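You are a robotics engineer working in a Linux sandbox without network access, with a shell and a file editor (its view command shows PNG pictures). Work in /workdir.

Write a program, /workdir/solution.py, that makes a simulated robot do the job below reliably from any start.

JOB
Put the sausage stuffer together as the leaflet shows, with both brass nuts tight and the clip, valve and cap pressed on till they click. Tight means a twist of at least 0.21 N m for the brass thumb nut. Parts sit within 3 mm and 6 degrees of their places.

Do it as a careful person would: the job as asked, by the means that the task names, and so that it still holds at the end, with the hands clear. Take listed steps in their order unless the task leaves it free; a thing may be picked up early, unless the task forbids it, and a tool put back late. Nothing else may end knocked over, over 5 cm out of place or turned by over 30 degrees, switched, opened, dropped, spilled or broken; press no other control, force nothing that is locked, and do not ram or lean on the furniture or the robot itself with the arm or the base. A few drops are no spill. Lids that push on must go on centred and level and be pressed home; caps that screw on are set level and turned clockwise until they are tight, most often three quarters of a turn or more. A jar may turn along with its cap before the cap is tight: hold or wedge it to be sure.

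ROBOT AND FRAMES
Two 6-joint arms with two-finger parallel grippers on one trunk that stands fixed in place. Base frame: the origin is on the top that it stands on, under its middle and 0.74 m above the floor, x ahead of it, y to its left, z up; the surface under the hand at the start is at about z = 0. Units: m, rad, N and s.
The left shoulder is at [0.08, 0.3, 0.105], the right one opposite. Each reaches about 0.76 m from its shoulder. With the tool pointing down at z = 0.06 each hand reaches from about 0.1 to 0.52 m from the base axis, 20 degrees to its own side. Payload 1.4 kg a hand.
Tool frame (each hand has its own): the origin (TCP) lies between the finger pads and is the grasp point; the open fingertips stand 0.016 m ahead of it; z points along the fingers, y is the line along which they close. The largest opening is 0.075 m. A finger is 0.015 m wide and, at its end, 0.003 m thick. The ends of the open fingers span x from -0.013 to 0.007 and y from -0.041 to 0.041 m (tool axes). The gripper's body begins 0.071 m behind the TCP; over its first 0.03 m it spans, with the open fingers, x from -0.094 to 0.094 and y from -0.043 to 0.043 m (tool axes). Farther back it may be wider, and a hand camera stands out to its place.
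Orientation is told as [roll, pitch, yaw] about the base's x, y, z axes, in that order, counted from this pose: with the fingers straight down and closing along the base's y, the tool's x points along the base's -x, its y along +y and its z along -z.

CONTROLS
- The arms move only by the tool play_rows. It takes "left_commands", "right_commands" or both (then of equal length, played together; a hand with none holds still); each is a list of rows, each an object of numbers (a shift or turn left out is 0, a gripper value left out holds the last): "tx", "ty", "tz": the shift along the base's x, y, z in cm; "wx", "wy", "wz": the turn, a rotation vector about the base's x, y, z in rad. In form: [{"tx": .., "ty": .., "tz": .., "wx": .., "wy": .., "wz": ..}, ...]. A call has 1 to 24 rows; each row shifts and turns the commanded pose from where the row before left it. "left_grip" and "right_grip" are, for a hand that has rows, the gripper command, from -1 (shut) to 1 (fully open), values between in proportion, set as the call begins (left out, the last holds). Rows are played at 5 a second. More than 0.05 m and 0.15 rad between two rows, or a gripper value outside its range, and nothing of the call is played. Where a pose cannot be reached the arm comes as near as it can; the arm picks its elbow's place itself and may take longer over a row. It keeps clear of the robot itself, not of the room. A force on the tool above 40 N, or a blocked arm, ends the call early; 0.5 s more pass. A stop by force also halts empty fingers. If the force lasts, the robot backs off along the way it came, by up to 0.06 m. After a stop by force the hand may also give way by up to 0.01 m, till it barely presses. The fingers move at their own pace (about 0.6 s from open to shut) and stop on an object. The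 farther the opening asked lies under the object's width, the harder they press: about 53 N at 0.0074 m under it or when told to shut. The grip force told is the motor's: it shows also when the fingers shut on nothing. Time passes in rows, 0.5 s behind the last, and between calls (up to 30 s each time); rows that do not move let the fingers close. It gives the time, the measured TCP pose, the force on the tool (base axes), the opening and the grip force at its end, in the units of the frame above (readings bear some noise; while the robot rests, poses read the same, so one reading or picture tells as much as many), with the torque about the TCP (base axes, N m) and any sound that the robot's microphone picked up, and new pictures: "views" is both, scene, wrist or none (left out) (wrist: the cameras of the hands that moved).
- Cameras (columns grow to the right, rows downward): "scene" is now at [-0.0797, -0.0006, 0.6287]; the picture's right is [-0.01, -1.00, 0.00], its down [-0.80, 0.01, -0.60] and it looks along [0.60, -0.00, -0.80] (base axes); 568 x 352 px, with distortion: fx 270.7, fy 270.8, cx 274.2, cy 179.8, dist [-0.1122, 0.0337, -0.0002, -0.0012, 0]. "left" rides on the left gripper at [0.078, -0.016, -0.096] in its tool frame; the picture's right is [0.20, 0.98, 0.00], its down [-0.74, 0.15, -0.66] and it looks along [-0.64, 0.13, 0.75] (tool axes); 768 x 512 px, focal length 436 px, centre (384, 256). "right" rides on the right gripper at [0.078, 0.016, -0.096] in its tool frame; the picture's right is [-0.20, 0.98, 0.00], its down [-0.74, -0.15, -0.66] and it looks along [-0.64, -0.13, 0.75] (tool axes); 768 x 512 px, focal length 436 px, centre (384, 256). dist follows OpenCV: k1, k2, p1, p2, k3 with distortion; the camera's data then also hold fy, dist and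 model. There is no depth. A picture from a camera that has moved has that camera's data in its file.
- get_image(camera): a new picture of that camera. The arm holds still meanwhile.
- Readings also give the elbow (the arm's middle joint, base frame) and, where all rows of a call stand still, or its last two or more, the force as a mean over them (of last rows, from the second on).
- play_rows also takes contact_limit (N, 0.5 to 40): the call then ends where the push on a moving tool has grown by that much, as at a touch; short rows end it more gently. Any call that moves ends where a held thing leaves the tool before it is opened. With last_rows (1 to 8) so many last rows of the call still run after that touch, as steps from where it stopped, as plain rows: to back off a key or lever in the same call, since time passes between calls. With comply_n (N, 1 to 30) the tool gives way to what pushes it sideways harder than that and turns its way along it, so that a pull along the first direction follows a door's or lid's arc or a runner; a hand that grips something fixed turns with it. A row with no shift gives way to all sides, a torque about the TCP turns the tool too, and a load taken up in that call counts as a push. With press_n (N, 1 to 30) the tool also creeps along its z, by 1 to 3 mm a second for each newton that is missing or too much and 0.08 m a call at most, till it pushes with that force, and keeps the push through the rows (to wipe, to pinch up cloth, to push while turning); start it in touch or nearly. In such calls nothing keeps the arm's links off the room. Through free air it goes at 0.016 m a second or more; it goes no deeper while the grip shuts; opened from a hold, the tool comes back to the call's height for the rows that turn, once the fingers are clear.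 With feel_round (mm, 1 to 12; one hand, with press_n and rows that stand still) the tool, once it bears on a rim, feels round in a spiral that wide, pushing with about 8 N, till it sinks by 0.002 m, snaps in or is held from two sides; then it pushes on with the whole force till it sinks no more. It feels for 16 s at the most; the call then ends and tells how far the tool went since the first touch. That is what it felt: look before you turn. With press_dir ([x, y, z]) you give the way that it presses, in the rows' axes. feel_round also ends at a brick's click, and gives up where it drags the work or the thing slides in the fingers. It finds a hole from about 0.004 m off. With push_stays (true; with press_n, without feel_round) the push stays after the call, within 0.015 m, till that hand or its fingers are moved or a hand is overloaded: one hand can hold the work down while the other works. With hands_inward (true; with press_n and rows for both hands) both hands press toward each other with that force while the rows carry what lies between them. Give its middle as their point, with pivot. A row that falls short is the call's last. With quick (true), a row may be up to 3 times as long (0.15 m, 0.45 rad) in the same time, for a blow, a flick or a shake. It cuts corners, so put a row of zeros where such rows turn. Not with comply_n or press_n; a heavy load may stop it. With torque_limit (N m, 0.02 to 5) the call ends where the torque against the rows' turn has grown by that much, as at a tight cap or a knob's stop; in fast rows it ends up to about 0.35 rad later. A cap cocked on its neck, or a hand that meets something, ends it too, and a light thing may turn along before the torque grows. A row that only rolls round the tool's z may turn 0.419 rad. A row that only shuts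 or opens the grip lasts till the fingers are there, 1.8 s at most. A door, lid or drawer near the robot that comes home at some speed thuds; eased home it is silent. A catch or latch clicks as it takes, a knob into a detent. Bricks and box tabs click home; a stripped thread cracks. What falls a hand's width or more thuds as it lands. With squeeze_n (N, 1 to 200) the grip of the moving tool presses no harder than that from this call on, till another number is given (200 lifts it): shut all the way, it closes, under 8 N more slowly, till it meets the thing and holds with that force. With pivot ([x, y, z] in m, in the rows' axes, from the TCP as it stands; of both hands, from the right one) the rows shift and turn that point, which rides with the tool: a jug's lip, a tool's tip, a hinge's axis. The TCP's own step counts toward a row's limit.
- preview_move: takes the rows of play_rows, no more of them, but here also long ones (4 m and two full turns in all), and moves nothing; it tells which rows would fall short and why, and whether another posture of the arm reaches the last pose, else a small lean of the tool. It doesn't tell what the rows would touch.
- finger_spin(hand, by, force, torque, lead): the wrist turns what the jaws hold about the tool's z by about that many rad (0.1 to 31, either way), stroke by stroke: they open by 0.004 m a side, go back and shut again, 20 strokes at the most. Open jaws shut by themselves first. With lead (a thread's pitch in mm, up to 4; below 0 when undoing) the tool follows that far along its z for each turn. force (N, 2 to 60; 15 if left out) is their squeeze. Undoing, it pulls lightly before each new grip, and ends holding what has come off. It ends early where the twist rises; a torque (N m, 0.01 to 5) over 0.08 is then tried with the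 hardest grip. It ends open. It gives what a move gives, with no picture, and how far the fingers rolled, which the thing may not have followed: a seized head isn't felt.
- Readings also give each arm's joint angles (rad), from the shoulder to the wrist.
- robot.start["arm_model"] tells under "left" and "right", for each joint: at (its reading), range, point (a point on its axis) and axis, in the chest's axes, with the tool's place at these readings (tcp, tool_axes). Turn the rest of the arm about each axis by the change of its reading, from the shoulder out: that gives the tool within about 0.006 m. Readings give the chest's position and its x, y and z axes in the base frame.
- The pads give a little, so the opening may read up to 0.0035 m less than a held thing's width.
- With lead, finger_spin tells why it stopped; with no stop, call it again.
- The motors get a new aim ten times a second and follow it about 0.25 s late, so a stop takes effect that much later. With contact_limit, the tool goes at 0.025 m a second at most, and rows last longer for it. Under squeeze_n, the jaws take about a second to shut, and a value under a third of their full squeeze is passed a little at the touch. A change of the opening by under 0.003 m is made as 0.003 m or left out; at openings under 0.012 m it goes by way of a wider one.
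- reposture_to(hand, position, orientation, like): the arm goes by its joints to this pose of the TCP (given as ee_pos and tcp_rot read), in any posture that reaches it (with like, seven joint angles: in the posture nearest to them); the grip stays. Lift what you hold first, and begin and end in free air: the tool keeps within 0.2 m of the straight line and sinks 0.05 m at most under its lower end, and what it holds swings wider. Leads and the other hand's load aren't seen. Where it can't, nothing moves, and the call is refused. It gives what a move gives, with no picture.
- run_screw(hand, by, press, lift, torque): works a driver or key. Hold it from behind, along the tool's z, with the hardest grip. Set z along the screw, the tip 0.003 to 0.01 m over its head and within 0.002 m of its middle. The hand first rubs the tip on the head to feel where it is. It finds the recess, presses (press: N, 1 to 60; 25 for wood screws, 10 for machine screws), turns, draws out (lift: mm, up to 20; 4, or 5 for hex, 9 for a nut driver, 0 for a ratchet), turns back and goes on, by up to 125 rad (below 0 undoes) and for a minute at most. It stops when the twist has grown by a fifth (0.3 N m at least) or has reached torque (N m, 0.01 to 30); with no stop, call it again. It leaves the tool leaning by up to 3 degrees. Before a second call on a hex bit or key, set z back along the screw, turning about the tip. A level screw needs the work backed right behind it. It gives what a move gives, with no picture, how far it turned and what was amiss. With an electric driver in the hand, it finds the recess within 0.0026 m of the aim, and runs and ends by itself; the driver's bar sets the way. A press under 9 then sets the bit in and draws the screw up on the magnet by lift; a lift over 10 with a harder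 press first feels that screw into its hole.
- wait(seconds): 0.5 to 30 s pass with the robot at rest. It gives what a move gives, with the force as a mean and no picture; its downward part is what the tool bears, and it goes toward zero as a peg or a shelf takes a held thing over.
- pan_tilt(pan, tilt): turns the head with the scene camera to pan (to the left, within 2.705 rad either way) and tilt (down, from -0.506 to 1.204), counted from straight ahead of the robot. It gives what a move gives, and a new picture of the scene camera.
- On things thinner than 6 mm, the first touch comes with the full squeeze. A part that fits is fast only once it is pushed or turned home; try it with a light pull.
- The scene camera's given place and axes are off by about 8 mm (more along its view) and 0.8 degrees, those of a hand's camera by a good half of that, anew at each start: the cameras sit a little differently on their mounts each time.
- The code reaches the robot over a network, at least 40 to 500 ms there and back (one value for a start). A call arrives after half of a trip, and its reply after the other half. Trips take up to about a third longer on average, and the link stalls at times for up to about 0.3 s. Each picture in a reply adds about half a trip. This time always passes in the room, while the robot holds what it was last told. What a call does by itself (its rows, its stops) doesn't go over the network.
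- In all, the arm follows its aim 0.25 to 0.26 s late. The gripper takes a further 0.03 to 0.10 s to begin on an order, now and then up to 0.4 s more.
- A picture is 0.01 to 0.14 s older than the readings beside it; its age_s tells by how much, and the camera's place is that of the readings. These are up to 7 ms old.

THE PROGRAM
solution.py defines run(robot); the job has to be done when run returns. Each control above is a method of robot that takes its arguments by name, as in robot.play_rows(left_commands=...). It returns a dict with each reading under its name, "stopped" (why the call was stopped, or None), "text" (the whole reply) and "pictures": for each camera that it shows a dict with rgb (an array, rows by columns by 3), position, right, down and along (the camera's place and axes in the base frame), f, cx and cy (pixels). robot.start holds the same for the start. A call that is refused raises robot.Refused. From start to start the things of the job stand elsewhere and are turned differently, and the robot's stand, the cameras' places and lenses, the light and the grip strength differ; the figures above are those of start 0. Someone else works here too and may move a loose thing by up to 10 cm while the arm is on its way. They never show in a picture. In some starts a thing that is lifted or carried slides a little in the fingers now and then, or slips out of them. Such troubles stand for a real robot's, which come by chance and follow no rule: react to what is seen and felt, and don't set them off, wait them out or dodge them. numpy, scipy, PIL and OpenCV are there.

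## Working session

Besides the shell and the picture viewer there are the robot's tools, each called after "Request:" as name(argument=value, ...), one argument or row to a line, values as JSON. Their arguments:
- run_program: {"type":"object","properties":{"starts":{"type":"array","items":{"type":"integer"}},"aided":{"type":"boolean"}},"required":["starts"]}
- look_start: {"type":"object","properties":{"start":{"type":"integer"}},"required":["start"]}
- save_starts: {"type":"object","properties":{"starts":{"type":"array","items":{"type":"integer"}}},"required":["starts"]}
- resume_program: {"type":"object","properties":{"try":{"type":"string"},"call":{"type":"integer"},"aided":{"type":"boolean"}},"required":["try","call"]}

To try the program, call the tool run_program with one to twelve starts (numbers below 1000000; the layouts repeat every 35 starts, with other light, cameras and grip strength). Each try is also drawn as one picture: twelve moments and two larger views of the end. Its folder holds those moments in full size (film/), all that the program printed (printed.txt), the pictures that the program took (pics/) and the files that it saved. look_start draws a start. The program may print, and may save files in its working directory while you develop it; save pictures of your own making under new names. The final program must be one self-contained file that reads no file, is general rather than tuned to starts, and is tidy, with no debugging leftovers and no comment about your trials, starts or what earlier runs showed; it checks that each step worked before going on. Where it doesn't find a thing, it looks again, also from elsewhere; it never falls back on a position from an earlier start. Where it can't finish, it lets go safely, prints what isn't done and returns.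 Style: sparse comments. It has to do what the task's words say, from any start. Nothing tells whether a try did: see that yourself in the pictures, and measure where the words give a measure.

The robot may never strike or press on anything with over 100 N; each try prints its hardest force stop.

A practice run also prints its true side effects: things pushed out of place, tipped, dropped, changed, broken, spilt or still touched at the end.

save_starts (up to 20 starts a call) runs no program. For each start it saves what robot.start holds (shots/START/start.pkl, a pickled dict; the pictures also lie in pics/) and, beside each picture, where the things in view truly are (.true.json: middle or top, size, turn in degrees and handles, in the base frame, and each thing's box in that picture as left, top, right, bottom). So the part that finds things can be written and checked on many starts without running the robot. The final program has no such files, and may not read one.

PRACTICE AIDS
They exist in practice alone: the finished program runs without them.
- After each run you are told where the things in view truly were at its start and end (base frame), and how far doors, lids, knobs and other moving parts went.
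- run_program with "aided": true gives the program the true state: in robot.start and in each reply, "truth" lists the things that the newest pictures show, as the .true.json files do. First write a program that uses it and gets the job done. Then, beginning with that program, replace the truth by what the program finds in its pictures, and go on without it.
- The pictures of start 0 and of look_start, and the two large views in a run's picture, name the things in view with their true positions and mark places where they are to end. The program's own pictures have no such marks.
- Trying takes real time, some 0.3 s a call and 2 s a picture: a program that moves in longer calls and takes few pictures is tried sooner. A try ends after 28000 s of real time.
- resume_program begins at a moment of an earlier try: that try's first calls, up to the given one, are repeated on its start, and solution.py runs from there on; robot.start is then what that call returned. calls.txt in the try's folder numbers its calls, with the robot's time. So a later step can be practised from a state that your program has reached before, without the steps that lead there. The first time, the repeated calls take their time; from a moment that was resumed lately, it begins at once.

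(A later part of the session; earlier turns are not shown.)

```bash
cd /workdir && cat src/h_world.py src/g_motion.py src/k_steps.py
```

```text
# ---------------------------------------------------------------- the scene

KINDS = ('frame', 'leaflet', 'board', 'barrel', 'yoke', 'piston', 'crank', 'pan', 'horn', 'clip', 'rod', 'cap',
         'nut', 'nut', 'valve')
LEAST_SUPPORT = dict(rod=0.3, barrel=0.38, pan=0.38, crank=0.38, nut=0.38, leaflet=0.35)
LEAST_COLOUR = dict(rod=0, barrel=0.05, pan=0, crank=0.1)
FAR = 0.06
RIVAL_SLACK = (3, 3, 0.3), (0.4, 0.4, 8)
CRUISING_FLOOR, CLUTTER_HEIGHT, TALL_HEIGHT, GROUND_CELL = 0.035, 0.032, 0.28, 0.01
GROUND = np.stack(np.meshgrid(np.arange(0, 80), np.arange(-75, 76), 0, indexing='ij'), -1)[:, :, 0] * GROUND_CELL
PARKED = np.array([-0.5, -0.35, 1.2, 1.2, 1.57, 0])


def loaded_hand(opening, load):
    balls = hand_balls(round(opening / MM))
    return balls if load is None else np.r_[balls, np.c_[load, np.full(len(load), 1.5 * MM)]]


def ground_value(grid, points):
    cells = np.clip(np.round((points[..., :2] - GROUND[0, 0, :2]) / GROUND_CELL), 0, np.array(grid.shape) - 1).astype(int)
    return grid[cells[..., 0], cells[..., 1]]


def upright_spread(T, shape, shift, turn):
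    """A twist covariance from deviations along and about the base's axes, at a body's middle."""
    A = adjoint(inv(T) @ pose(apply(T, shape.mesh.centre)))
    return A @ spread(shift, turn) @ A.T


class Body(Node):
    def __init__(self, belief, kind):
        super().__init__(belief, np.eye(4), spread(1, 1))
        self.kind, self.shape, self.known, self.fitted = kind, shapes()[kind], False, False
        self.origin, self.inspections = None, 0
        self.rivals, self.sights, self.ghosts, self.glimpses = [], [], [], []

    @property
    def middle(self):
        return apply(self.T, self.shape.mesh.centre)

    def upright_spread(self, shift, turn):
        return upright_spread(self.T, self.shape, shift, turn)

    def shows_in(self, seen, share=1.0):
        least = share * LEAST_SUPPORT.get(self.kind, 0.42) + 0.13 * seen.latitude
        return (seen.support >= least and seen.surprise < 28 * share ** 4
                and (self.parent is not None or seen.colour >= LEAST_COLOUR.get(self.kind, 0.2)))

    @property
    def certain(self):
        """Whether it has been seen from different sides, and no other way for it to lie is left."""
        return not self.rivals and min(self.sights[0] @ sight for sight in self.sights) < np.cos(20 * DEG)

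    def covers(self, spot):
        return self.kind != 'board' and norm((apply(self.T, self.shape.cloud) - spot)[:, :2]).min() < 0.015

    def lose(self):
        self.put(self.guess(), 0)
        self.known, self.rivals, self.glimpses, self.inspections = False, [], [], 0

    def set_down(self, T, shift, turn):
        self.put(Guess(T), 0)
        self.loosen(self.upright_spread(shift, turn))
        self.known = True


class World:
    def __init__(self, robot):
        self.robot, self.belief, self.clicks = robot, Filter(), 0
        self.arms = [Arm(self, name, robot.start) for name in ('left', 'right')]
        self.head = Node(self.belief, Picture(robot.start['pictures']['scene']).told, spread(8, 0.8))
        self.bodies = [Body(self.belief, kind) for kind in KINDS]
        self.relief, self.paper = np.zeros(GROUND.shape[:2]), np.zeros(GROUND.shape[:2], bool)
        self.unseen, self.clutter = np.ones_like(self.relief), np.ones_like(self.relief)
        self.parts = [body for body in self.bodies if body.kind not in ('leaflet', 'board')]
        self.mishaps, self.searched = [], []

    def __getitem__(self, kind):
        return self.bodies[KINDS.index(kind)]

    @property
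    def known(self):
        return [body for body in self.bodies if body.known]

    def riders(self, body):
        return [other for other in self.known if other is not body and other.rides_on(body)]

    @property
    def floor(self):
        """How high the hands keep on their ways: above all that has not been found."""
        heights = [body.shape.corners[:, 2].max() + 0.02 for body in self.bodies
                   if not body.known and body.kind != 'leaflet']
        return max([CRUISING_FLOOR, *heights])

    def other(self, arm):
        return self.arms[arm is self.arms[0]]

    def call(self, control, **arguments):
        try:
            reply = getattr(self.robot, control)(**arguments)
        except self.robot.Refused as refusal:
            raise Trouble(f'{control} was refused: {refusal}')
        if 'time_s' in reply:
            for arm in self.arms:
                arm.read(reply)
        self.clicks += bool(re.search('heard:.*(click|snap)', reply['text']))
        return reply

    def blockers(self, camera, *but):
        """The meshes that may hide things from a camera, posed in its frame."""
        items = [(hand_mesh(arm.gap_mm), arm.T) for arm in self.arms]
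        items += [(body.shape.mesh, body.T) for body in self.known if body not in but]
        view = inv(camera)
        return [(mesh, view @ T) for mesh, T in items]

    def find_mount(self, arm, data):
        """Finds where a hand's camera sits, from the fingers that it shows."""
        picture = Picture(data)
        arm.table_tone = picture.table_tone
        fingers = Shape(finger_lofts(arm.width, np.r_[[0.7 * FINGER[0] + 0.3 * FINGER[1]], FINGER[1:]]))
        guess = arm.camera.guess().inverse() @ arm.calibration.guess()
        seen = sight(picture, fingers, guess.T, self.belief.covariance(guess), [])
        if seen and seen.support > 0.3:
            self.belief.absorb(guess, seen.information, seen.pull)

    def picture(self, arm):
        picture = Picture(self.call('get_image', camera=arm.name)['pictures'][arm.name], arm.table_tone)
        arm.moved_to(picture.told @ inv(arm.told_mount))
        if not arm.held:
            picture.blank(picture.silhouette(hand_mesh(arm.gap_mm), inv(arm.camera.local)))
        return picture

    def sight(self, picture, camera, body, slack=0):
        guess = camera.guess().inverse() @ body.guess()
        return sight(picture, body.shape, guess.T, self.belief.covariance(guess) + slack, self.blockers(camera.T, body))

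    def measure(self, picture, camera, body, in_focus):
        """Fits a body in a picture and takes the result in. Gives whether it was seen."""
        seen, slack = self.sight(picture, camera, body), 0
        if seen is None or 0 < seen.length < (40 if in_focus else 120):
            return False
        there = body.shows_in(seen)
        if in_focus and not there:
            farther = self.sight(picture, camera, body, self.slack(body))
            if body.shows_in(farther) and (farther.support > seen.support + 0.08 or seen.surprise > 12):
                seen, slack, there = farther, self.slack(body), True
            else:
                there = body.shows_in(seen, 0.8)
        note('      saw' if there else '      MISSED', body.kind, seen, np.any(slack), in_focus)
        if there:
            body.loosen(slack)
            self.belief.absorb(camera.guess().inverse() @ body.guess(), seen.information, seen.pull)
            body.sights.append(unit(body.middle - camera.T[:3, 3]))
        return there

    def reconsider(self, picture, camera, body):
        """Weighs the rival ways in which a body may lie and drops the worst. Gives whether another has won."""
        guess, blockers, ways = camera.guess().inverse() @ body.guess(), self.blockers(camera.T, body), []
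        for lead, relative in [(0, np.eye(4)), *body.rivals]:
            prior = guess @ relative
            covariance = self.belief.covariance(prior) + upright_spread(body.T @ relative, body.shape, *RIVAL_SLACK)
            seen = (len(body.rivals) < 5 and sight(picture, body.shape, prior.T, covariance, blockers)
                    or Sighting(picture, body.shape, prior.T, covariance, blockers, prior.T, 10))
            ways.append((lead + seen.evidence, relative, seen))
        own, kept = ways[0], []
        for way in sorted(ways, key=lambda way: -way[0]):
            if all(body.shape.angle_between(way[2].T, other[2].T) > 12 * DEG for other in kept):
                kept.append(own if body.shape.angle_between(way[2].T, own[2].T) < 12 * DEG else way)
        top, relative, seen = kept[0]
        if camera is self.head:
            body.rivals = [(0, inv(relative) @ T) for _, T, _ in kept[1:]]
        else:
            body.rivals = [(score - top, inv(relative) @ T) for score, T, _ in kept[1:]
                           if score > top - 20 - 0.01 * seen.length]
        note('rivals', body.kind, 'switched' * (kept[0] is not own), [int(way[0] - top) for way in kept[1:4]], len(body.rivals))
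        if kept[0] is not own:
            body.put(body.guess() @ relative, 0)
            body.loosen(body.upright_spread(*RIVAL_SLACK))
        return kept[0] is not own

    def vacated(self, picture, camera, body):
        """Whether bare table shows where a loose body should be."""
        guess = camera.guess().inverse() @ body.guess()
        if body.parent or body.kind == 'rod' or np.trace(self.belief.covariance(guess)[:3, :3]) > body.shape.mesh.radius ** 2 / 3:
            return False
        points, colours, areas = showing_patches(picture, body.shape, guess.T, self.blockers(camera.T, body))
        areas = areas * (colours == body.shape.key)
        bare = picture.material_at(TABLE, apply(guess.T, points))
        return (areas.sum() > 50 and len(points) > 0.12 * len(body.shape.patches[0])
                and bare @ areas > (0.45 if body.kind in ('frame', 'board') else 0.75) * areas.sum())

    def lose(self, body):
        note('LOST', body.kind)
        if not body.known:
            return
        if not body.certain:
            body.ghosts.append(body.middle)
        self.unseen = np.maximum(self.unseen, 0.03 + np.exp(-(norm(GROUND - body.middle) / 0.15) ** 2))
        self.searched = [item for item in self.searched if norm(item[0] - body.middle) > 0.15]
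        body.lose()

    def look(self, arm, *focus):
        """Takes a picture, updates all that it shows and gives the bodies that were found."""
        self.latest = picture = self.picture(arm)
        for held in (a.held for a in self.arms if a.held):
            held.loosen(spread(0.2, 0.25))
        found = set()
        for body in sorted(self.known, key=lambda body: (body.kind == 'leaflet', bool(body.rivals), body.kind == 'board')):
            if body.kind == 'leaflet' and not found:
                break
            there = self.measure(picture, arm.camera, body, body in focus)
            if body.rivals and self.reconsider(picture, arm.camera, body):
                there = self.measure(picture, arm.camera, body, body in focus)
            if there:
                found.add(body)
        for body in self.known:
            twins = [other for other in self.known if other.kind == body.kind and other is not body
                     and norm(other.middle - body.middle) < 0.012 and body.parent is None]
            if twins or body not in found and self.vacated(picture, arm.camera, body):
                self.lose(body)
        return found

    def slack(self, body):
        """How far a body may have shifted unnoticed."""
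        if body.parent is None:
            return body.upright_spread((6, 6, 0.3), (0.5, 0.5, 6))
        return body.upright_spread(3, 8 if isinstance(body.parent, Calibration) else 4)

    def altitude(self, tools, opening, load=None):
        """How far a hand and its load are above the table and its clutter."""
        balls = placed_balls(tools, loaded_hand(opening, load))
        return (balls[..., 2] - balls[..., 3] - ground_value(self.relief, balls)).min(-1)

    def clearance(self, arm, tools, opening, load=None, ignore=(), others=None, taper=0.0, berth=0.03):
        """The least gap that an arm, its hand and its load leave at each tool pose; wide gaps count as FAR.

        With a taper, gaps count for less the farther they are from the fingertips, as a turn of the tool uses them up.
        """
        if len(tools) > 60:
            return np.concatenate([self.clearance(arm, batch, opening, load, ignore, others, taper, berth)
                                   for batch in np.array_split(tools, len(tools) // 50 + 1)])
        angles, hand = inverse(arm.side, tools), loaded_hand(opening, load)
        balls = np.concatenate([placed_balls(tools, hand), link_balls(arm.side, angles)[:, 2:]], 1)
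        weights = 1 / (1 + taper * np.clip(np.r_[norm(hand[:, :3]), np.ones(16)] - 0.02, 0, 0.1))
        centres, radii = np.ascontiguousarray(np.moveaxis(balls[..., :3], -1, 0)), balls[..., 3]
        lows, highs = centres - radii, centres + radii
        x, y, z = centres[..., :len(hand)] - shoulder(arm.side)[:, None, None]
        gap = np.min([np.full(len(tools), FAR), (lows[2] * weights).min(1),
                      (np.sqrt(x * x + y * y + np.maximum(z - 0.02, 0) ** 2) - hand[:, 3]).min(1) - 0.055,
                      (np.hypot(centres[0] + 0.05, centres[1]) - radii).min(1) - 0.07,
                      *(0.2 * norm((angles - q) * JOINT_WEIGHT) - 0.015 for q in arm.barred)], 0)

        def near(points, margin):
            low, high = points.min(0)[:, None] - margin, points.max(0)[:, None] + margin
            rows = np.flatnonzero(((bounds[1] > low) & (bounds[0] < high)).all(0))
            i, j = np.nonzero(((highs[:, rows] > low[..., None]) & (lows[:, rows] < high[..., None])).all(0))
            return rows[i], j

        bounds, other = (lows.min(2), highs.max(2)), self.other(arm)
        others = np.array([other.T] if others is None else others)
        for theirs in (link_balls(other.side, inverse(other.side, others)).reshape(-1, 4),
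                       placed_balls(others, hand_balls(other.gap_mm)).reshape(-1, 4)):
            i, j = near(theirs[:, :3], theirs[:, 3].max() + berth + 0.025)
            d, k = cKDTree(theirs[:, :3]).query(centres[:, i, j].T, distance_upper_bound=0.12 + berth)
            np.minimum.at(gap, i, d - radii[i, j] - np.r_[theirs[:, 3], 0][k] - berth)
        for body in self.bodies:
            if body.known and body not in ignore and body.parent is not arm.calibration:
                T = body.T
                i, j = near(apply(T, body.shape.corners), 0.025)
                if len(i):
                    d = body.shape.distance(apply(inv(T), centres[:, i, j].T)) - radii[i, j]
                    np.minimum.at(gap, i, (d - (0.004 if body.kind == 'leaflet' else 0)) * weights[j])
        return gap


# ---------------------------------------------------------------- moving an arm

TOOL_DOWN = np.diag([-1.0, 1, -1])
ROW_KEYS = ('tx', 'ty', 'tz', 'wx', 'wy', 'wz')
JOINT_WEIGHT = np.array([1.0, 1.0, 0.8, 0.5, 0.45, 0.3])
# By how much each joint trails its aim, how much that varies, and how far a load pulls it off (rad)
FRICTION = np.array([1.0, 2.0, 3.0, 8.5, 5.5, 7.0]) * 1e-3
SCATTER = np.array([1.0, 2.5, 3.0, 3.5, 2.5, 3.0]) * 1e-3
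DROOP = np.array([1, 6, 10, 30, 20, 10]) * 1e-3
STIFFNESS = np.array([250, 300, 300, 30, 22, 12])


class Trouble(Exception):
    pass


class Missing(Trouble):
    def __init__(self, body):
        super().__init__(f'the {body.kind} is not where it was')
        self.body = body


def within_limits(q):
    if np.maximum(LOW - q, q - HIGH).max() > 0.12:
        raise Trouble('a pose is out of reach')
    return np.clip(q, LOW + 0.005, HIGH - 0.005)


class Arm:
    """Drives one soft arm so that its true tool, as calibrated, follows poses in the base frame."""

    def __init__(self, world, name, start):
        self.world, self.name, self.side = world, name, 1 if name == 'left' else -1
        self.calibration = Calibration(world.belief, self.side, inverse(self.side, self.told_pose(start)))
        self.read(start)
        self.told_mount = inv(self.told_pose(start)) @ Picture(start['pictures'][name]).told
        self.camera = Node(world.belief, self.told_mount, spread(4.5, 0.3), self.calibration)
        self.aim, self.bias, self.doubt = self.q, np.zeros(6), SCATTER ** 2
        self.held, self.grasped, self.held_width, self.table_tone, self.barred = None, None, 0, None, []

    def told_pose(self, reply):
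        roll, pitch, yaw = reply[self.name + '_tcp_rot']
        return pose(reply[self.name + '_ee_pos'], rz(yaw) @ ry(pitch) @ rx(roll) @ TOOL_DOWN)

    def moved_to(self, told):
        self.calibration.moved_to(inverse(self.side, told))

    def read(self, reply):
        self.moved_to(self.told_pose(reply))
        self.width, self.joints = reply[self.name + '_width'], reply[self.name + '_joint angles']
        self.force, self.torque = (np.array(reply[f'{self.name}_ft_{key}']) for key in ('force', 'torque'))

    @property
    def q(self):
        return self.calibration.q

    @property
    def T(self):
        return self.calibration.T

    @property
    def angles(self):
        return inverse(self.side, self.T)

    @property
    def gap_mm(self):
        return round(self.width / MM)

    @property
    def empty(self):
        return self.width < min(0.45 * self.held_width, 4 * MM)

    def play(self, aims, **options):
        """Sends joint aims as rows; gives the reason if the robot stopped early."""
        poses = [forward(self.side, self.aim)]
        for q in aims:
            poses += line(poses[-1], forward(self.side, q), 0.048, 0.145)
        for k in range(0, len(poses) - 1, 24):
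            reply = self.world.call('play_rows', **self.rows(poses[k:k + 25]), **options)
            stopped = reply['stopped'] or ('a row fell short' if 'out of reach' in reply['text'] else None)
            if stopped or 'press_n' in options:
                self.relax()
                return stopped
        self.aim = aims[-1]
        return None

    def rows(self, poses):
        steps = [np.r_[100 * (B[:3, 3] - A[:3, 3]), rotvec(B[:3, :3] @ A[:3, :3].T)] for A, B in zip(poses, poses[1:])]
        return {self.name + '_commands': [dict(zip(ROW_KEYS, step.round(5).tolist())) for step in steps]}

    def allowed(self, poses):
        """Asks the robot's guard against self-collision about a way, and remembers the posture that it bars."""
        poses = np.array(poses)[np.unique(np.linspace(len(poses) - 1, 0, 24).round().astype(int))]
        aims = within_limits(np.array([self.aim] + [self.calibration.reading_for(T) + self.bias for T in poses]))
        short = re.search(r'\(row (\d+)', self.world.call('preview_move', **self.rows(forward(self.side, aims)))['text'])
        if short:
            note('barred', self.name, short.string[:200])
            self.barred.append(inverse(self.side, poses[int(short[1]) - 1]))
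        return not short

    def relax(self):
        """Puts the aim, which a stop or a press leaves unknown, where the arm is."""
        self.aim = np.clip(self.q + self.bias, LOW + 0.005, HIGH - 0.005)
        T = forward(self.side, self.aim)
        R = T[:3, :3] @ TOOL_DOWN
        angles = np.arctan2(R[2, 1], R[2, 2]), -np.arcsin(R[2, 0]), np.arctan2(R[1, 0], R[0, 0])
        try:
            self.world.call('reposture_to', hand=self.name, position=T[:3, 3].tolist(),
                            orientation=np.array(angles).tolist(), like=self.joints)
        except Trouble as trouble:
            note('RELAX', trouble)
            self.doubt = self.doubt + DROOP ** 2

    def follow(self, poses, **options):
        return self.steer([self.calibration.reading_for(T) for T in poses], **options)

    def steer(self, readings, rest=2, wait=0, free=True, **options):
        """Moves through free air, leading each joint by its friction and learning its lasting error."""
        aims, start, last = [], self.q, self.q
        lead = np.clip(self.aim - self.q - self.bias, -FRICTION, FRICTION)
        for q in readings:
            lead = lead + (FRICTION * np.sign(q - last) - lead) * np.minimum(abs(q - last) / 0.001, 1)
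            aims.append(within_limits(q + self.bias + lead))
            last = q
        stopped = self.play([self.aim] * wait + aims + aims[-1:] * rest, **options)
        if free and not stopped:
            self.doubt = self.doubt + (0.35 * SCATTER) ** 2 + (DROOP * min(norm(self.q - start), 0.5)) ** 2
            gain = self.doubt / (self.doubt + SCATTER ** 2 + FRICTION ** 2 * (abs(self.q - start) < SCATTER))
            self.bias += gain * (self.aim - self.q - lead - self.bias)
            self.doubt *= 1 - gain
        return stopped

    def glide(self, goal, step=0.012, **options):
        return self.follow(line(self.T, goal, step), **options)

    def miss(self, goal, point):
        return apply(goal, point) - apply(self.T, point)

    def settle(self, goal, point=np.zeros(3), within=0.7 * MM, tries=4, **options):
        for _ in range(tries):
            if norm(self.miss(goal, point)) < within and norm(twist_between(self.T, goal)[3:]) < 0.8 * DEG:
                break
            if self.glide(goal, **options):
                break

    def lean(self, base, force, point):
        """Offsets the aim so that the joints' springs push a point of the tool with a force, and no other way."""
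        points, axes, T = chain(self.side, self.q)
        aim = base + np.cross(axes, apply(T, point) - points[:6]) @ force / STIFFNESS
        return self.play([np.clip(q, LOW + 0.005, HIGH - 0.005) for q in ((self.aim + aim) / 2, aim, aim, aim)])

    def jaws(self, opening, squeeze=200):
        return {'squeeze_n': squeeze, self.name + '_grip': 2 * min(opening / FULL_OPENING, 1) - 1}

    def grip(self, opening, squeeze=200):
        self.play([self.aim], **self.jaws(opening, squeeze))

    def changed_load(self):
        self.calibration.shake(0.7)
        self.doubt = self.doubt + DROOP ** 2


# ---------------------------------------------------------------- the leaflet

class Step:
    """A part's seat on its parent, how far out of it the two first meet (mm) and the push that sends it home (N)."""

    def __init__(self, name, body, parent, seat, entry, push=0, way_out=EZ, clicks=False):
        self.name, self.body, self.parent, self.push, self.clicks = name, body, parent, push, clicks
        self.local, self.entry, self.way_out = pose(np.multiply(seat, MM)), entry * MM, way_out
        self.nose = way_out * (body.shape.mesh.vertices @ way_out).min()

    @property
    def seat(self):
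        return self.parent.T @ self.local

    @property
    def out(self):
        return self.parent.T[:3, :3] @ self.way_out

    @property
    def rise(self):
        return self.out * (self.entry + 0.012)

    @property
    def height(self):
        return (self.body.T - self.seat)[:3, 3] @ self.out

    @property
    def turn(self):
        """Of the turns that leave the part alike, the one that it has on its seat."""
        alike = self.body.shape.alike
        return alike[np.einsum('nij,ij->n', alike[:, :3, :3], (inv(self.seat) @ self.body.T)[:3, :3]).argmax()]

    def error(self):
        """How far the part is from its seat, as a twist in the seat's axes."""
        twist = twist_between(self.seat, self.body.T @ inv(self.turn))
        twist[5] *= not self.body.shape.round
        return twist

    @property
    def dip(self):
        return min(self.entry - 1.5 * MM, 4 * MM)

    @property
    def engaged(self):
        error = self.error()
        return (norm(np.cross(error[:3], self.way_out)) < 5 * MM and norm(error[3:]) < 15 * DEG
                and -6 * MM < self.height < self.entry - 0.6 * self.dip)

    def seated(self, shift=2.5 * MM, turn=5 * DEG):
        error = self.error()
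        return norm(np.cross(error[:3], self.way_out)) < shift and self.height < shift and norm(error[3:]) < turn


def leaflet_steps(world):
    frame, barrel, piston, yoke, rod = (world[kind] for kind in ('frame', 'barrel', 'piston', 'yoke', 'rod'))
    nuts = [body for body in world.bodies if body.kind == 'nut']
    return [Step('drip pan', world['pan'], frame, (0, -115, 14), 3.2),
            Step('barrel', barrel, frame, (0, 0, 14), 12),
            Step('horn', world['horn'], barrel, (0, -46, 23.3), 34),
            Step('clip', world['clip'], barrel, (0, -48.5, 32.2), 8.9, 32, clicks=True),
            Step('piston', piston, barrel, (0, 0, 73), 22, 12),
            Step('valve', world['valve'], piston, VENT, 4.8, 32, clicks=True),
            Step('yoke', yoke, frame, (0, 0, 143.8), 27.2),
            Step('first nut', nuts[0], frame, (-70, 0, 153.6), 17.7),
            Step('second nut', nuts[1], frame, (70, 0, 153.6), 17.7),
            Step('rod', rod, yoke, (0, 0, -44.5), 89.5),
            Step('cap', world['cap'], rod, (0, 0, 119), 10.5, 32, clicks=True),
            Step('crank', world['crank'], yoke, (16, -43.9, 28.2), 24, way_out=-EY)]
```

```bash
cd /workdir && cat src/m_handle.py
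```

```text
# ---------------------------------------------------------------- handling parts

GENTLY = dict(contact_limit=12)


def travel(world, arm, goal, then=(), **options):
    """Takes a hand to a pose, provided that the robot will let it go on from there as planned."""
    for _ in range(4):
        path = plan_path(world, arm, goal)
        if arm.allowed(path) and (not len(then) or arm.allowed(path[::-1][::len(path) // 16 + 1][::-1] + list(then))):
            stopped = arm.follow(path, **options)
            world.other(arm).barred.clear()
            if stopped:
                raise Trouble(f'the {arm.name} arm was stopped on its way: {stopped}')
            return
        if world.clearance(arm, np.array([goal, *then]), arm.width, ignore=world.bodies).min() < -5 * MM:
            break
    raise Trouble(f'the {arm.name} arm would meet the robot')


def park(world, arm):
    if norm(arm.angles - PARKED) > 0.2:
        travel(world, arm, forward(arm.side, PARKED))


def marks_of(body):
    points = body.shape.cloud
    return apply(body.T, points[np.linspace(0, len(points) - 1, 16).astype(int)])


def go_and_see(world, arm, marks, distance, **wishes):
    """Brings an arm's camera to where it shows the marks; False if there is no such place."""
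    for _ in range(3):
        view = plan_view(world, arm, marks, distance, **wishes)
        if view is None:
            break
        try:
            travel(world, arm, view)
            return True
        except Trouble as trouble:
            note('no view', trouble)
            arm.barred.append(inverse(arm.side, view))
    return False


def take_hold(world, body, hold):
    """Makes a part ride with the hand that has closed on it, lined up between the pads."""
    arm, site = hold.arm, hold.site
    body.origin, body.rivals = body.T if body.parent is None else body.origin, []
    body.put(body.guess(), 0, arm.calibration)
    centre = apply(hold.turn, np.multiply(site.centre, MM))
    lever = adjoint(pose(centre, inv(body.local)[:3, :3]))
    body.loosen(lever @ spread((0.5, 2, 0.5), (3, 1.5, 3)) @ lever.T)
    across = body.local[1, :3]
    rows, misses, widths = [np.r_[across, np.cross(centre, across)]], [-apply(body.local, centre)[1]], [0.3 * MM]
    for direction, half in ((np.cross(site.axis, EZ), site.half_length), (EZ, site.half_height)):
        if half > 2 and body.kind != 'horn':
            direction = hold.turn[:3, :3] @ direction
            rows.append(np.r_[0, 0, 0, np.cross(direction, across)])
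            misses.append(-direction @ across)
            widths.append(1.2 * DEG)
    rows = np.array(rows) / np.array(widths)[:, None]
    world.belief.absorb(arm.calibration.guess().inverse() @ body.guess(), rows.T @ rows,
                        rows.T @ np.divide(misses, widths))
    arm.held, arm.grasped, arm.held_width = body, centre, arm.width
    arm.changed_load()


def allow_sliding(arm, shift, turn):
    lever = adjoint(pose(arm.grasped, inv(arm.held.local)[:3, :3]))
    arm.held.loosen(lever @ spread((shift, 0.1, shift), (0.2 * turn, turn, 0.2 * turn)) @ lever.T)


def check_held(world, arm, shift=1.0, turn=2.5):
    """Looks at the part in a hand, allowing for it having slid between the pads."""
    for scale in (1, 6):
        if arm.empty:
            raise Trouble(f'the {arm.held.kind} has slipped out')
        allow_sliding(arm, scale * shift, scale * turn)
        if arm.held in world.look(arm, arm.held):
            return
    raise Trouble(f'the {arm.held.kind} does not show in the hand')


def approach_gap(world, arm, tool, opening):
    return world.clearance(arm, np.array([backed(tool, d) for d in (0, 0.006, 0.012, 0.02, 0.035)]), opening).min()


def best_opening(world, arm, tool, width):
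    """The opening that leaves most room on both sides of the fingers."""
    openings = np.minimum(width + np.array([NARROW, 0.01, 0.014, 0.02, 0.028]), FULL_OPENING)
    return max(openings, key=lambda jaws: min(approach_gap(world, arm, tool, jaws), 7 * MM) - 0.02 * jaws)


def reach_round(world, body, hold, onward):
    """Puts the open fingers round a part, correcting the aim from ever closer looks."""
    arm, planned = hold.arm, body.T @ hold.tool
    park(world, world.other(arm))
    opening = best_opening(world, arm, planned, hold.site.width * MM)
    travel(world, arm, backed(planned, APPROACH), [planned, shifted(planned, onward)], **arm.jaws(opening))
    for distance in (NEAR, 0.012):
        body.loosen(body.upright_spread((0.7, 0.7, 0.1), (0.1, 0.1, 1)))
        if body not in world.look(arm, body):
            raise Missing(body)
        goal = body.T @ hold.tool
        note('pick', body.kind, twist_between(planned, goal), 'opening', opening / MM)
        if (norm(goal[:3, 3] - planned[:3, 3]) > 10 * MM or norm(twist_between(planned, goal)[3:]) > 15 * DEG
                or approach_gap(world, arm, goal, opening) < 0.3 * MM or reach_cost(arm, goal[None], 1) == np.inf):
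            raise Trouble(f'the {body.kind} lies otherwise than planned for')
        arm.settle(backed(goal, distance), within=distance / 8, tries=2, **({} if distance == NEAR else GENTLY))
    arm.glide(goal, 0.004, **GENTLY)
    arm.settle(goal, within=1.3 * MM, tries=2, **GENTLY)
    note('at grasp', arm.miss(goal, np.zeros(3)) @ goal[:3, :3] / MM)
    if norm(arm.miss(goal, np.zeros(3))) > 3 * MM:
        world.mishaps.append(goal)
        raise Trouble(f'the fingers did not get round the {body.kind}')
    return opening


def grasp(world, body, hold, onward):
    arm, opening = hold.arm, reach_round(world, body, hold, onward)
    arm.grip(0)
    note('width', arm.width / MM, hold.site.width)
    if not -4.5 < arm.width / MM - hold.site.width < 2.5 or arm.width < 1 * MM:
        arm.grip(opening)
        world.mishaps.append(arm.T)
        raise Trouble(f'the fingers did not close on the {body.kind}')
    take_hold(world, body, hold)


def pick(world, body, hold):
    arm, lift = hold.arm, lift_for(world, body)
    grasp(world, body, hold, lift)
    stopped = arm.glide(shifted(arm.T, lift), 0.006)
    if stopped:
        raise Trouble(f'the {body.kind} did not come up: {stopped}')
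    check_held(world, arm, 0.5, 2)


def best_place(world, arm, places, rise):
    """Of some poses for a held part, the index of the one that it is best put at."""
    ends = Holds(world, arm, arm.held, places, rise, False, inv(arm.held.local)[None], np.array([arm.width]))
    rows = cheapest(0, ends)[2]
    if rows is None:
        raise Trouble(f'the {arm.held.kind} cannot be put there as it is held')
    return rows[0]


def let_go(world, arm, parent=None):
    """Opens a hand as far as there is room and draws it back."""
    body = arm.held
    body.put(body.guess(), body.upright_spread(0.6, 1.2), parent)
    arm.held = None
    way = np.array([backed(arm.T, d) for d in (0, 0.012, 0.04)])
    openings = np.minimum(arm.width + np.array([0.016, 0.011, 0.007, 0.0045]), FULL_OPENING)
    roomy = [jaws for jaws in openings if world.clearance(arm, way, jaws, ignore=(body,)).min() > 1.5 * MM]
    arm.grip(roomy[0] if roomy else openings[-1])
    arm.changed_load()
    arm.follow(line(arm.T, way[1], 0.003) + line(way[1], way[2], 0.008))


def put_down(world, arm, places):
    """Stands the held part on the best of some free places."""
    body = arm.held
    places = (places[:, None] @ body.shape.alike).reshape(-1, 4, 4)
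    T = places[best_place(world, arm, places, 0.03 * EZ)]
    world.mishaps.append(T @ inv(body.local))
    travel(world, arm, shifted(T, 0.03 * EZ) @ inv(body.local))
    check_held(world, arm)
    arm.settle(shifted(T, 0.006 * EZ) @ inv(body.local), within=1.5 * MM)
    arm.glide(shifted(T, -0.001 * EZ) @ inv(body.local), 0.003, contact_limit=8)
    note('put down', (body.T - T)[:3, 3] / MM)
    if norm(body.middle - apply(T, body.shape.mesh.centre)) > 6 * MM:
        arm.glide(shifted(arm.T, 0.025 * EZ))
        raise Trouble(f'something is in the way of the {body.kind}')
    world.mishaps.pop()
    let_go(world, arm)
    body.loosen(body.upright_spread((1.5, 1.5, 1), 3))
    rest_on_table(world, body)
    if body not in world.look(arm, body):
        raise Missing(body)


def rest_on_table(world, body):
    """Takes in that a part lies on the table in the nearest of its resting poses."""
    up = body.T[2, :3]
    ways = [rest @ turn for rest in body.shape.rests for turn in body.shape.alike]
    rest = max(ways, key=lambda T: T[2, :3] @ up)
    if body.shape.round and abs(rest[2, 2]) < 0.9:
        rest = rest @ pose(R=rz(swing(up * (1, 1, 0), rest[2, :3])[2]))
    level = turned(body.T, swing(body.T[:3, :3] @ rest[2, :3], EZ), body.middle)
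    level[2, 3] = rest[2, 3] + 0.01 * (level[2, 3] - rest[2, 3] > 0.006)
    world.belief.tie(body.guess(), level, body.upright_spread((300, 300, 0.3), (0.4, 0.4, 300)))


def watch(world, arm, step, way):
    """Brings the other hand's camera to where it shows a seat from the side, clear of a hand's way."""
    observer, mouth = world.other(arm), apply(step.seat, step.nose) + step.entry * step.out
    marks = np.r_[marks_of(step.body)[::2], mouth + 0.012 * ALL_ROUND[::3, 0]]
    for berth in (0.045, 0.08):
        if not go_and_see(world, observer, marks, 0.22, unlike=[mouth - arm.camera.T[:3, 3]], subject=step.body,
                          others=[arm.T, *way], berth=berth):
            break
        if arm.allowed(way):
            return True
        arm.barred.clear()
    park(world, observer)
    return False


class Insertion:
    """Guides a held part onto its seat, watched by both hands' cameras."""

    def __init__(self, world, arm, step):
        self.world, self.arm, self.step, self.body = world, arm, step, step.body
        self.watched, self.clicks_before, alike = False, world.clicks, step.body.shape.alike
        self.turn = step.turn if step.engaged else alike[best_place(world, arm, step.seat @ alike, step.rise)]

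    def goal(self, height):
        return shifted(self.step.seat @ self.turn, height * self.step.out) @ inv(self.body.local)

    @property
    def nose(self):
        return apply(self.body.local @ inv(self.turn), self.step.nose)

    @property
    def clicked(self):
        return self.step.clicks and self.world.clicks > self.clicks_before

    def look(self):
        if self.arm.held and self.arm.empty:
            raise Trouble(f'the {self.body.kind} has slipped out')
        cameras = (self.arm, self.world.other(self.arm))[:1 + self.watched]
        seen = [self.body in self.world.look(arm, self.body, self.step.parent) for arm in cameras]
        note('look', self.step.name, self.step.error())
        return any(seen)

    def touched(self):
        self.arm.calibration.bend()
        allow_sliding(self.arm, 0.3, 1)
        self.look()

    def hover(self):
        way = [self.goal(0), backed(self.goal(0), 0.04)]
        if not self.step.engaged:
            travel(self.world, self.arm, self.goal(self.step.entry + 0.012), way)
        check_held(self.world, self.arm)
        self.watched = watch(self.world, self.arm, self.step, way)

    def enter(self):
        """Lines the part up and lowers it a little way in; after some misses it feels for the opening."""
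        arm, step = self.arm, self.step
        for attempt in range(6):
            arm.settle(self.goal(step.entry + 0.007), self.nose, 2 * MM, 2)
            self.look()
            arm.glide(self.goal(step.entry + 0.003), 0.002)
            self.look()
            stopped = arm.glide(self.goal(step.entry - step.dip - 2 * MM), 0.0015, contact_limit=7)
            self.touched()
            note('probe', bool(stopped), 'in by', (step.entry - step.height) / MM)
            if attempt % 3 == 2 and not (step.engaged or self.clicked):
                arm.play([arm.aim] * 3, press_n=8, feel_round=3, press_dir=list(-step.out))
                self.touched()
                note('felt', step.error())
            if step.engaged or self.clicked:
                return
        raise Trouble(f'the {self.body.kind} does not go in')

    def slide(self):
        for _ in range(3):
            before = self.step.height
            if self.clicked:
                break
            stopped = self.arm.glide(self.goal(-1.5 * MM), 0.003, contact_limit=10)
            self.touched()
            note('slid', bool(stopped))
            if self.step.height < 2 * MM or self.step.height > before - 2 * MM or self.body.kind == 'nut':
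                break

    def press(self):
        """Pushes harder and harder, up to the step's force or a click."""
        arm, step, base = self.arm, self.step, self.arm.aim
        if self.clicked or not step.push:
            return
        for force in np.arange(6, 1.4 * step.push, 5):
            stopped = arm.lean(base, -force * step.out, self.nose)
            note('pressed', force, arm.force, step.error())
            if stopped or self.clicked or arm.force @ step.out > step.push:
                break
        arm.relax()
        self.touched()

    def withdraw(self):
        self.arm.glide(self.goal(self.step.entry + 0.01), 0.003, contact_limit=15)

    @property
    def home(self):
        return self.clicked if self.step.clicks else self.step.height < (12 if self.body.kind == 'nut' else 3) * MM

    def run(self):
        """Gives whether the part is seen, or was heard, to be on its seat once the hand has let go."""
        step = self.step
        self.hover()
        for again in (True, False):
            if not step.engaged:
                try:
                    self.enter()
                except Trouble:
                    self.world.mishaps.append(self.goal(0))
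                    self.withdraw()
                    raise
            self.slide()
            self.press()
            if self.home or not again:
                break
            self.withdraw()
        let_go(self.world, self.arm, step.parent)
        self.body.loosen(self.body.upright_spread((0.5, 0.5, 2), 1))
        if self.clicked:
            self.body.put(step.parent.guess() @ (step.local @ self.turn), spread(0.5, 1), step.parent)
        if not self.look() and not self.clicked:
            raise Missing(self.body)
        return self.clicked if step.clicks else step.seated()


class Screwing:
    """Turns a nut down its post in strokes about the upright, with the hand leaning as it has to."""

    TURNS = rz(-np.arange(48) * 7.5 * DEG)
    OPENING, SQUEEZE, DRAG, TIGHT = 0.038, 18, 0.17, 0.33

    def __init__(self, world, step):
        self.world, self.step, self.nut = world, step, step.body
        self.arm, self.tools = self.longest_stroke()

    def on_axis(self, height):
        return shifted(self.step.seat, height * self.step.out)

    def longest_stroke(self):
        """The arm and the tool poses, in the seat's frame, of the best clockwise stroke."""
        world, grasps, options = self.world, grasps_of(self.nut.shape), []
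        leans = np.round(np.arctan2(grasps.poses[:, 1, 2], -grasps.poses[:, 2, 2]) / DEG)
        lowest = placed_balls(grasps.poses, hand_balls(30))[..., 2].min(1)
        for arm, lean in itertools.product(world.arms, np.unique(leans[abs(leans) < 75])):
            usable = np.flatnonzero((leans == lean) & (lowest > 3 * MM))
            if not len(usable):
                continue
            k = usable[grasps.costs[usable].argmin()]
            tools = pose(R=self.TURNS) @ grasps.poses[k]
            placed, parked = self.on_axis(0) @ tools, [forward(-arm.side, PARKED)]
            good = arm.calibration.room(inverse(arm.side, np.stack([placed, shifted(placed, 0.012 * EZ)]))).min(0) > 0.1
            good &= mishap_cost(world, placed) < 1.5
            if good.any():
                good[good] = world.clearance(arm, placed[good], self.OPENING, ignore=[self.nut], others=parked,
                                             taper=30) > 2 * MM
            runs = ndimage.label(np.tile(good, 2))[0]
            if runs.any():
                run = np.flatnonzero(runs == np.bincount(runs)[1:].argmax() + 1)[:24] % len(tools)
                options.append((len(run) - 0.7 * grasps.costs[k], arm, tools[run]))
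                note('stroke option', arm.name, lean, len(run), grasps.costs[k])
        if not options or max(len(option[2]) for option in options) < 5:
            raise Trouble('there is no room to turn the nut')
        return max(options, key=lambda option: option[0])[1:]

    def progress(self, tools):
        return np.argmin([norm(twist_between(self.arm.T, T)[3:]) for T in tools])

    def swing_to(self, index):
        """Takes the open fingers round the nut to a pose of the stroke."""
        arm, tools = self.arm, self.on_axis(max(self.step.height, 0)) @ self.tools
        way = np.linspace(self.progress(tools), index, abs(self.progress(tools) - index) + 1).astype(int)
        if arm.follow(shifted(tools[way], 1 * MM * EZ), wait=2, rest=1, **arm.jaws(self.OPENING)):
            raise Trouble('the hand was stopped on its way round the nut')
        if norm(arm.miss(tools[index], np.zeros(3))) > 2.5 * MM:
            arm.settle(tools[index], within=2 * MM, tries=2)

    def take(self, squeeze):
        """Grips the nut at the start of a stroke and gives the stroke's poses."""
        self.swing_to(0)
        self.arm.grip(0, squeeze)
        if abs(self.arm.width - 0.0275) > 3 * MM:
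            raise Trouble('the fingers did not close on the nut')
        return self.on_axis(max(self.step.height, 0) - 0.5 * MM) @ self.tools

    def twist(self, tools):
        """Turns through some poses and gives the twist that is left standing; None if the turn was cut short."""
        stopped = self.arm.follow(tools, free=False, rest=3)
        note('turned', self.progress(self.on_axis(0) @ self.tools), 'torque', self.arm.torque, 'force', self.arm.force, 'width', self.arm.width / MM)
        return None if stopped else self.arm.torque @ self.step.out

    def measure(self):
        self.nut.loosen(spread((0.1, 0.1, 1), 0.1))
        self.arm.calibration.bend()
        self.world.look(self.arm, self.nut, self.step.parent)
        note('look', self.step.error(), [t['centre'] + [t['yaw']] for t in DEV['reply'].get('truth', []) if 'nut' in t['name']])

    def run_down(self):
        """Turns with a light grip, which slips when the nut has landed."""
        for count in range(int(12 * len(self.TURNS) / len(self.tools))):
            twist = self.twist(self.take(self.SQUEEZE))
            dragging = twist is None or twist > self.DRAG
            if dragging or count % 2:
                self.measure()
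            if self.step.height < (3 if dragging else 1) * MM:
                return
        raise Trouble('the nut does not run down its thread')

    def tighten(self):
        """Turns with the full grip, bit by bit, and lets go while the twist stands."""
        for _ in range(int(3 * len(self.TURNS) / len(self.tools))):
            tools, firm = self.take(200), 0
            for k in range(1, len(tools), 3):
                twist = self.twist(tools[k:k + 3])
                if twist is None:
                    break
                firm = firm + 1 if twist > self.TIGHT else 0
                if firm == 2:
                    self.arm.grip(self.OPENING)
                    return
        raise Trouble('the nut does not get tight')

    def run(self):
        world, arm, step = self.world, self.arm, self.step
        door = arm.calibration.room(inverse(arm.side, backed(step.seat @ self.tools, APPROACH))).argmax()
        self.nut.put(step.parent.guess() @ (inv(step.parent.T) @ self.on_axis(step.height)), spread(0.5, 0.5), step.parent)
        reach_round(world, self.nut, Hold(arm, self.tools[door], self.nut.shape.sites[0], np.eye(4)), 0 * EZ)
        try:
            self.run_down()
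            self.tighten()
        finally:
            self.swing_to(door)
            arm.glide(backed(arm.T, 0.04), 0.006)
        self.measure()
        return step.seated()
```

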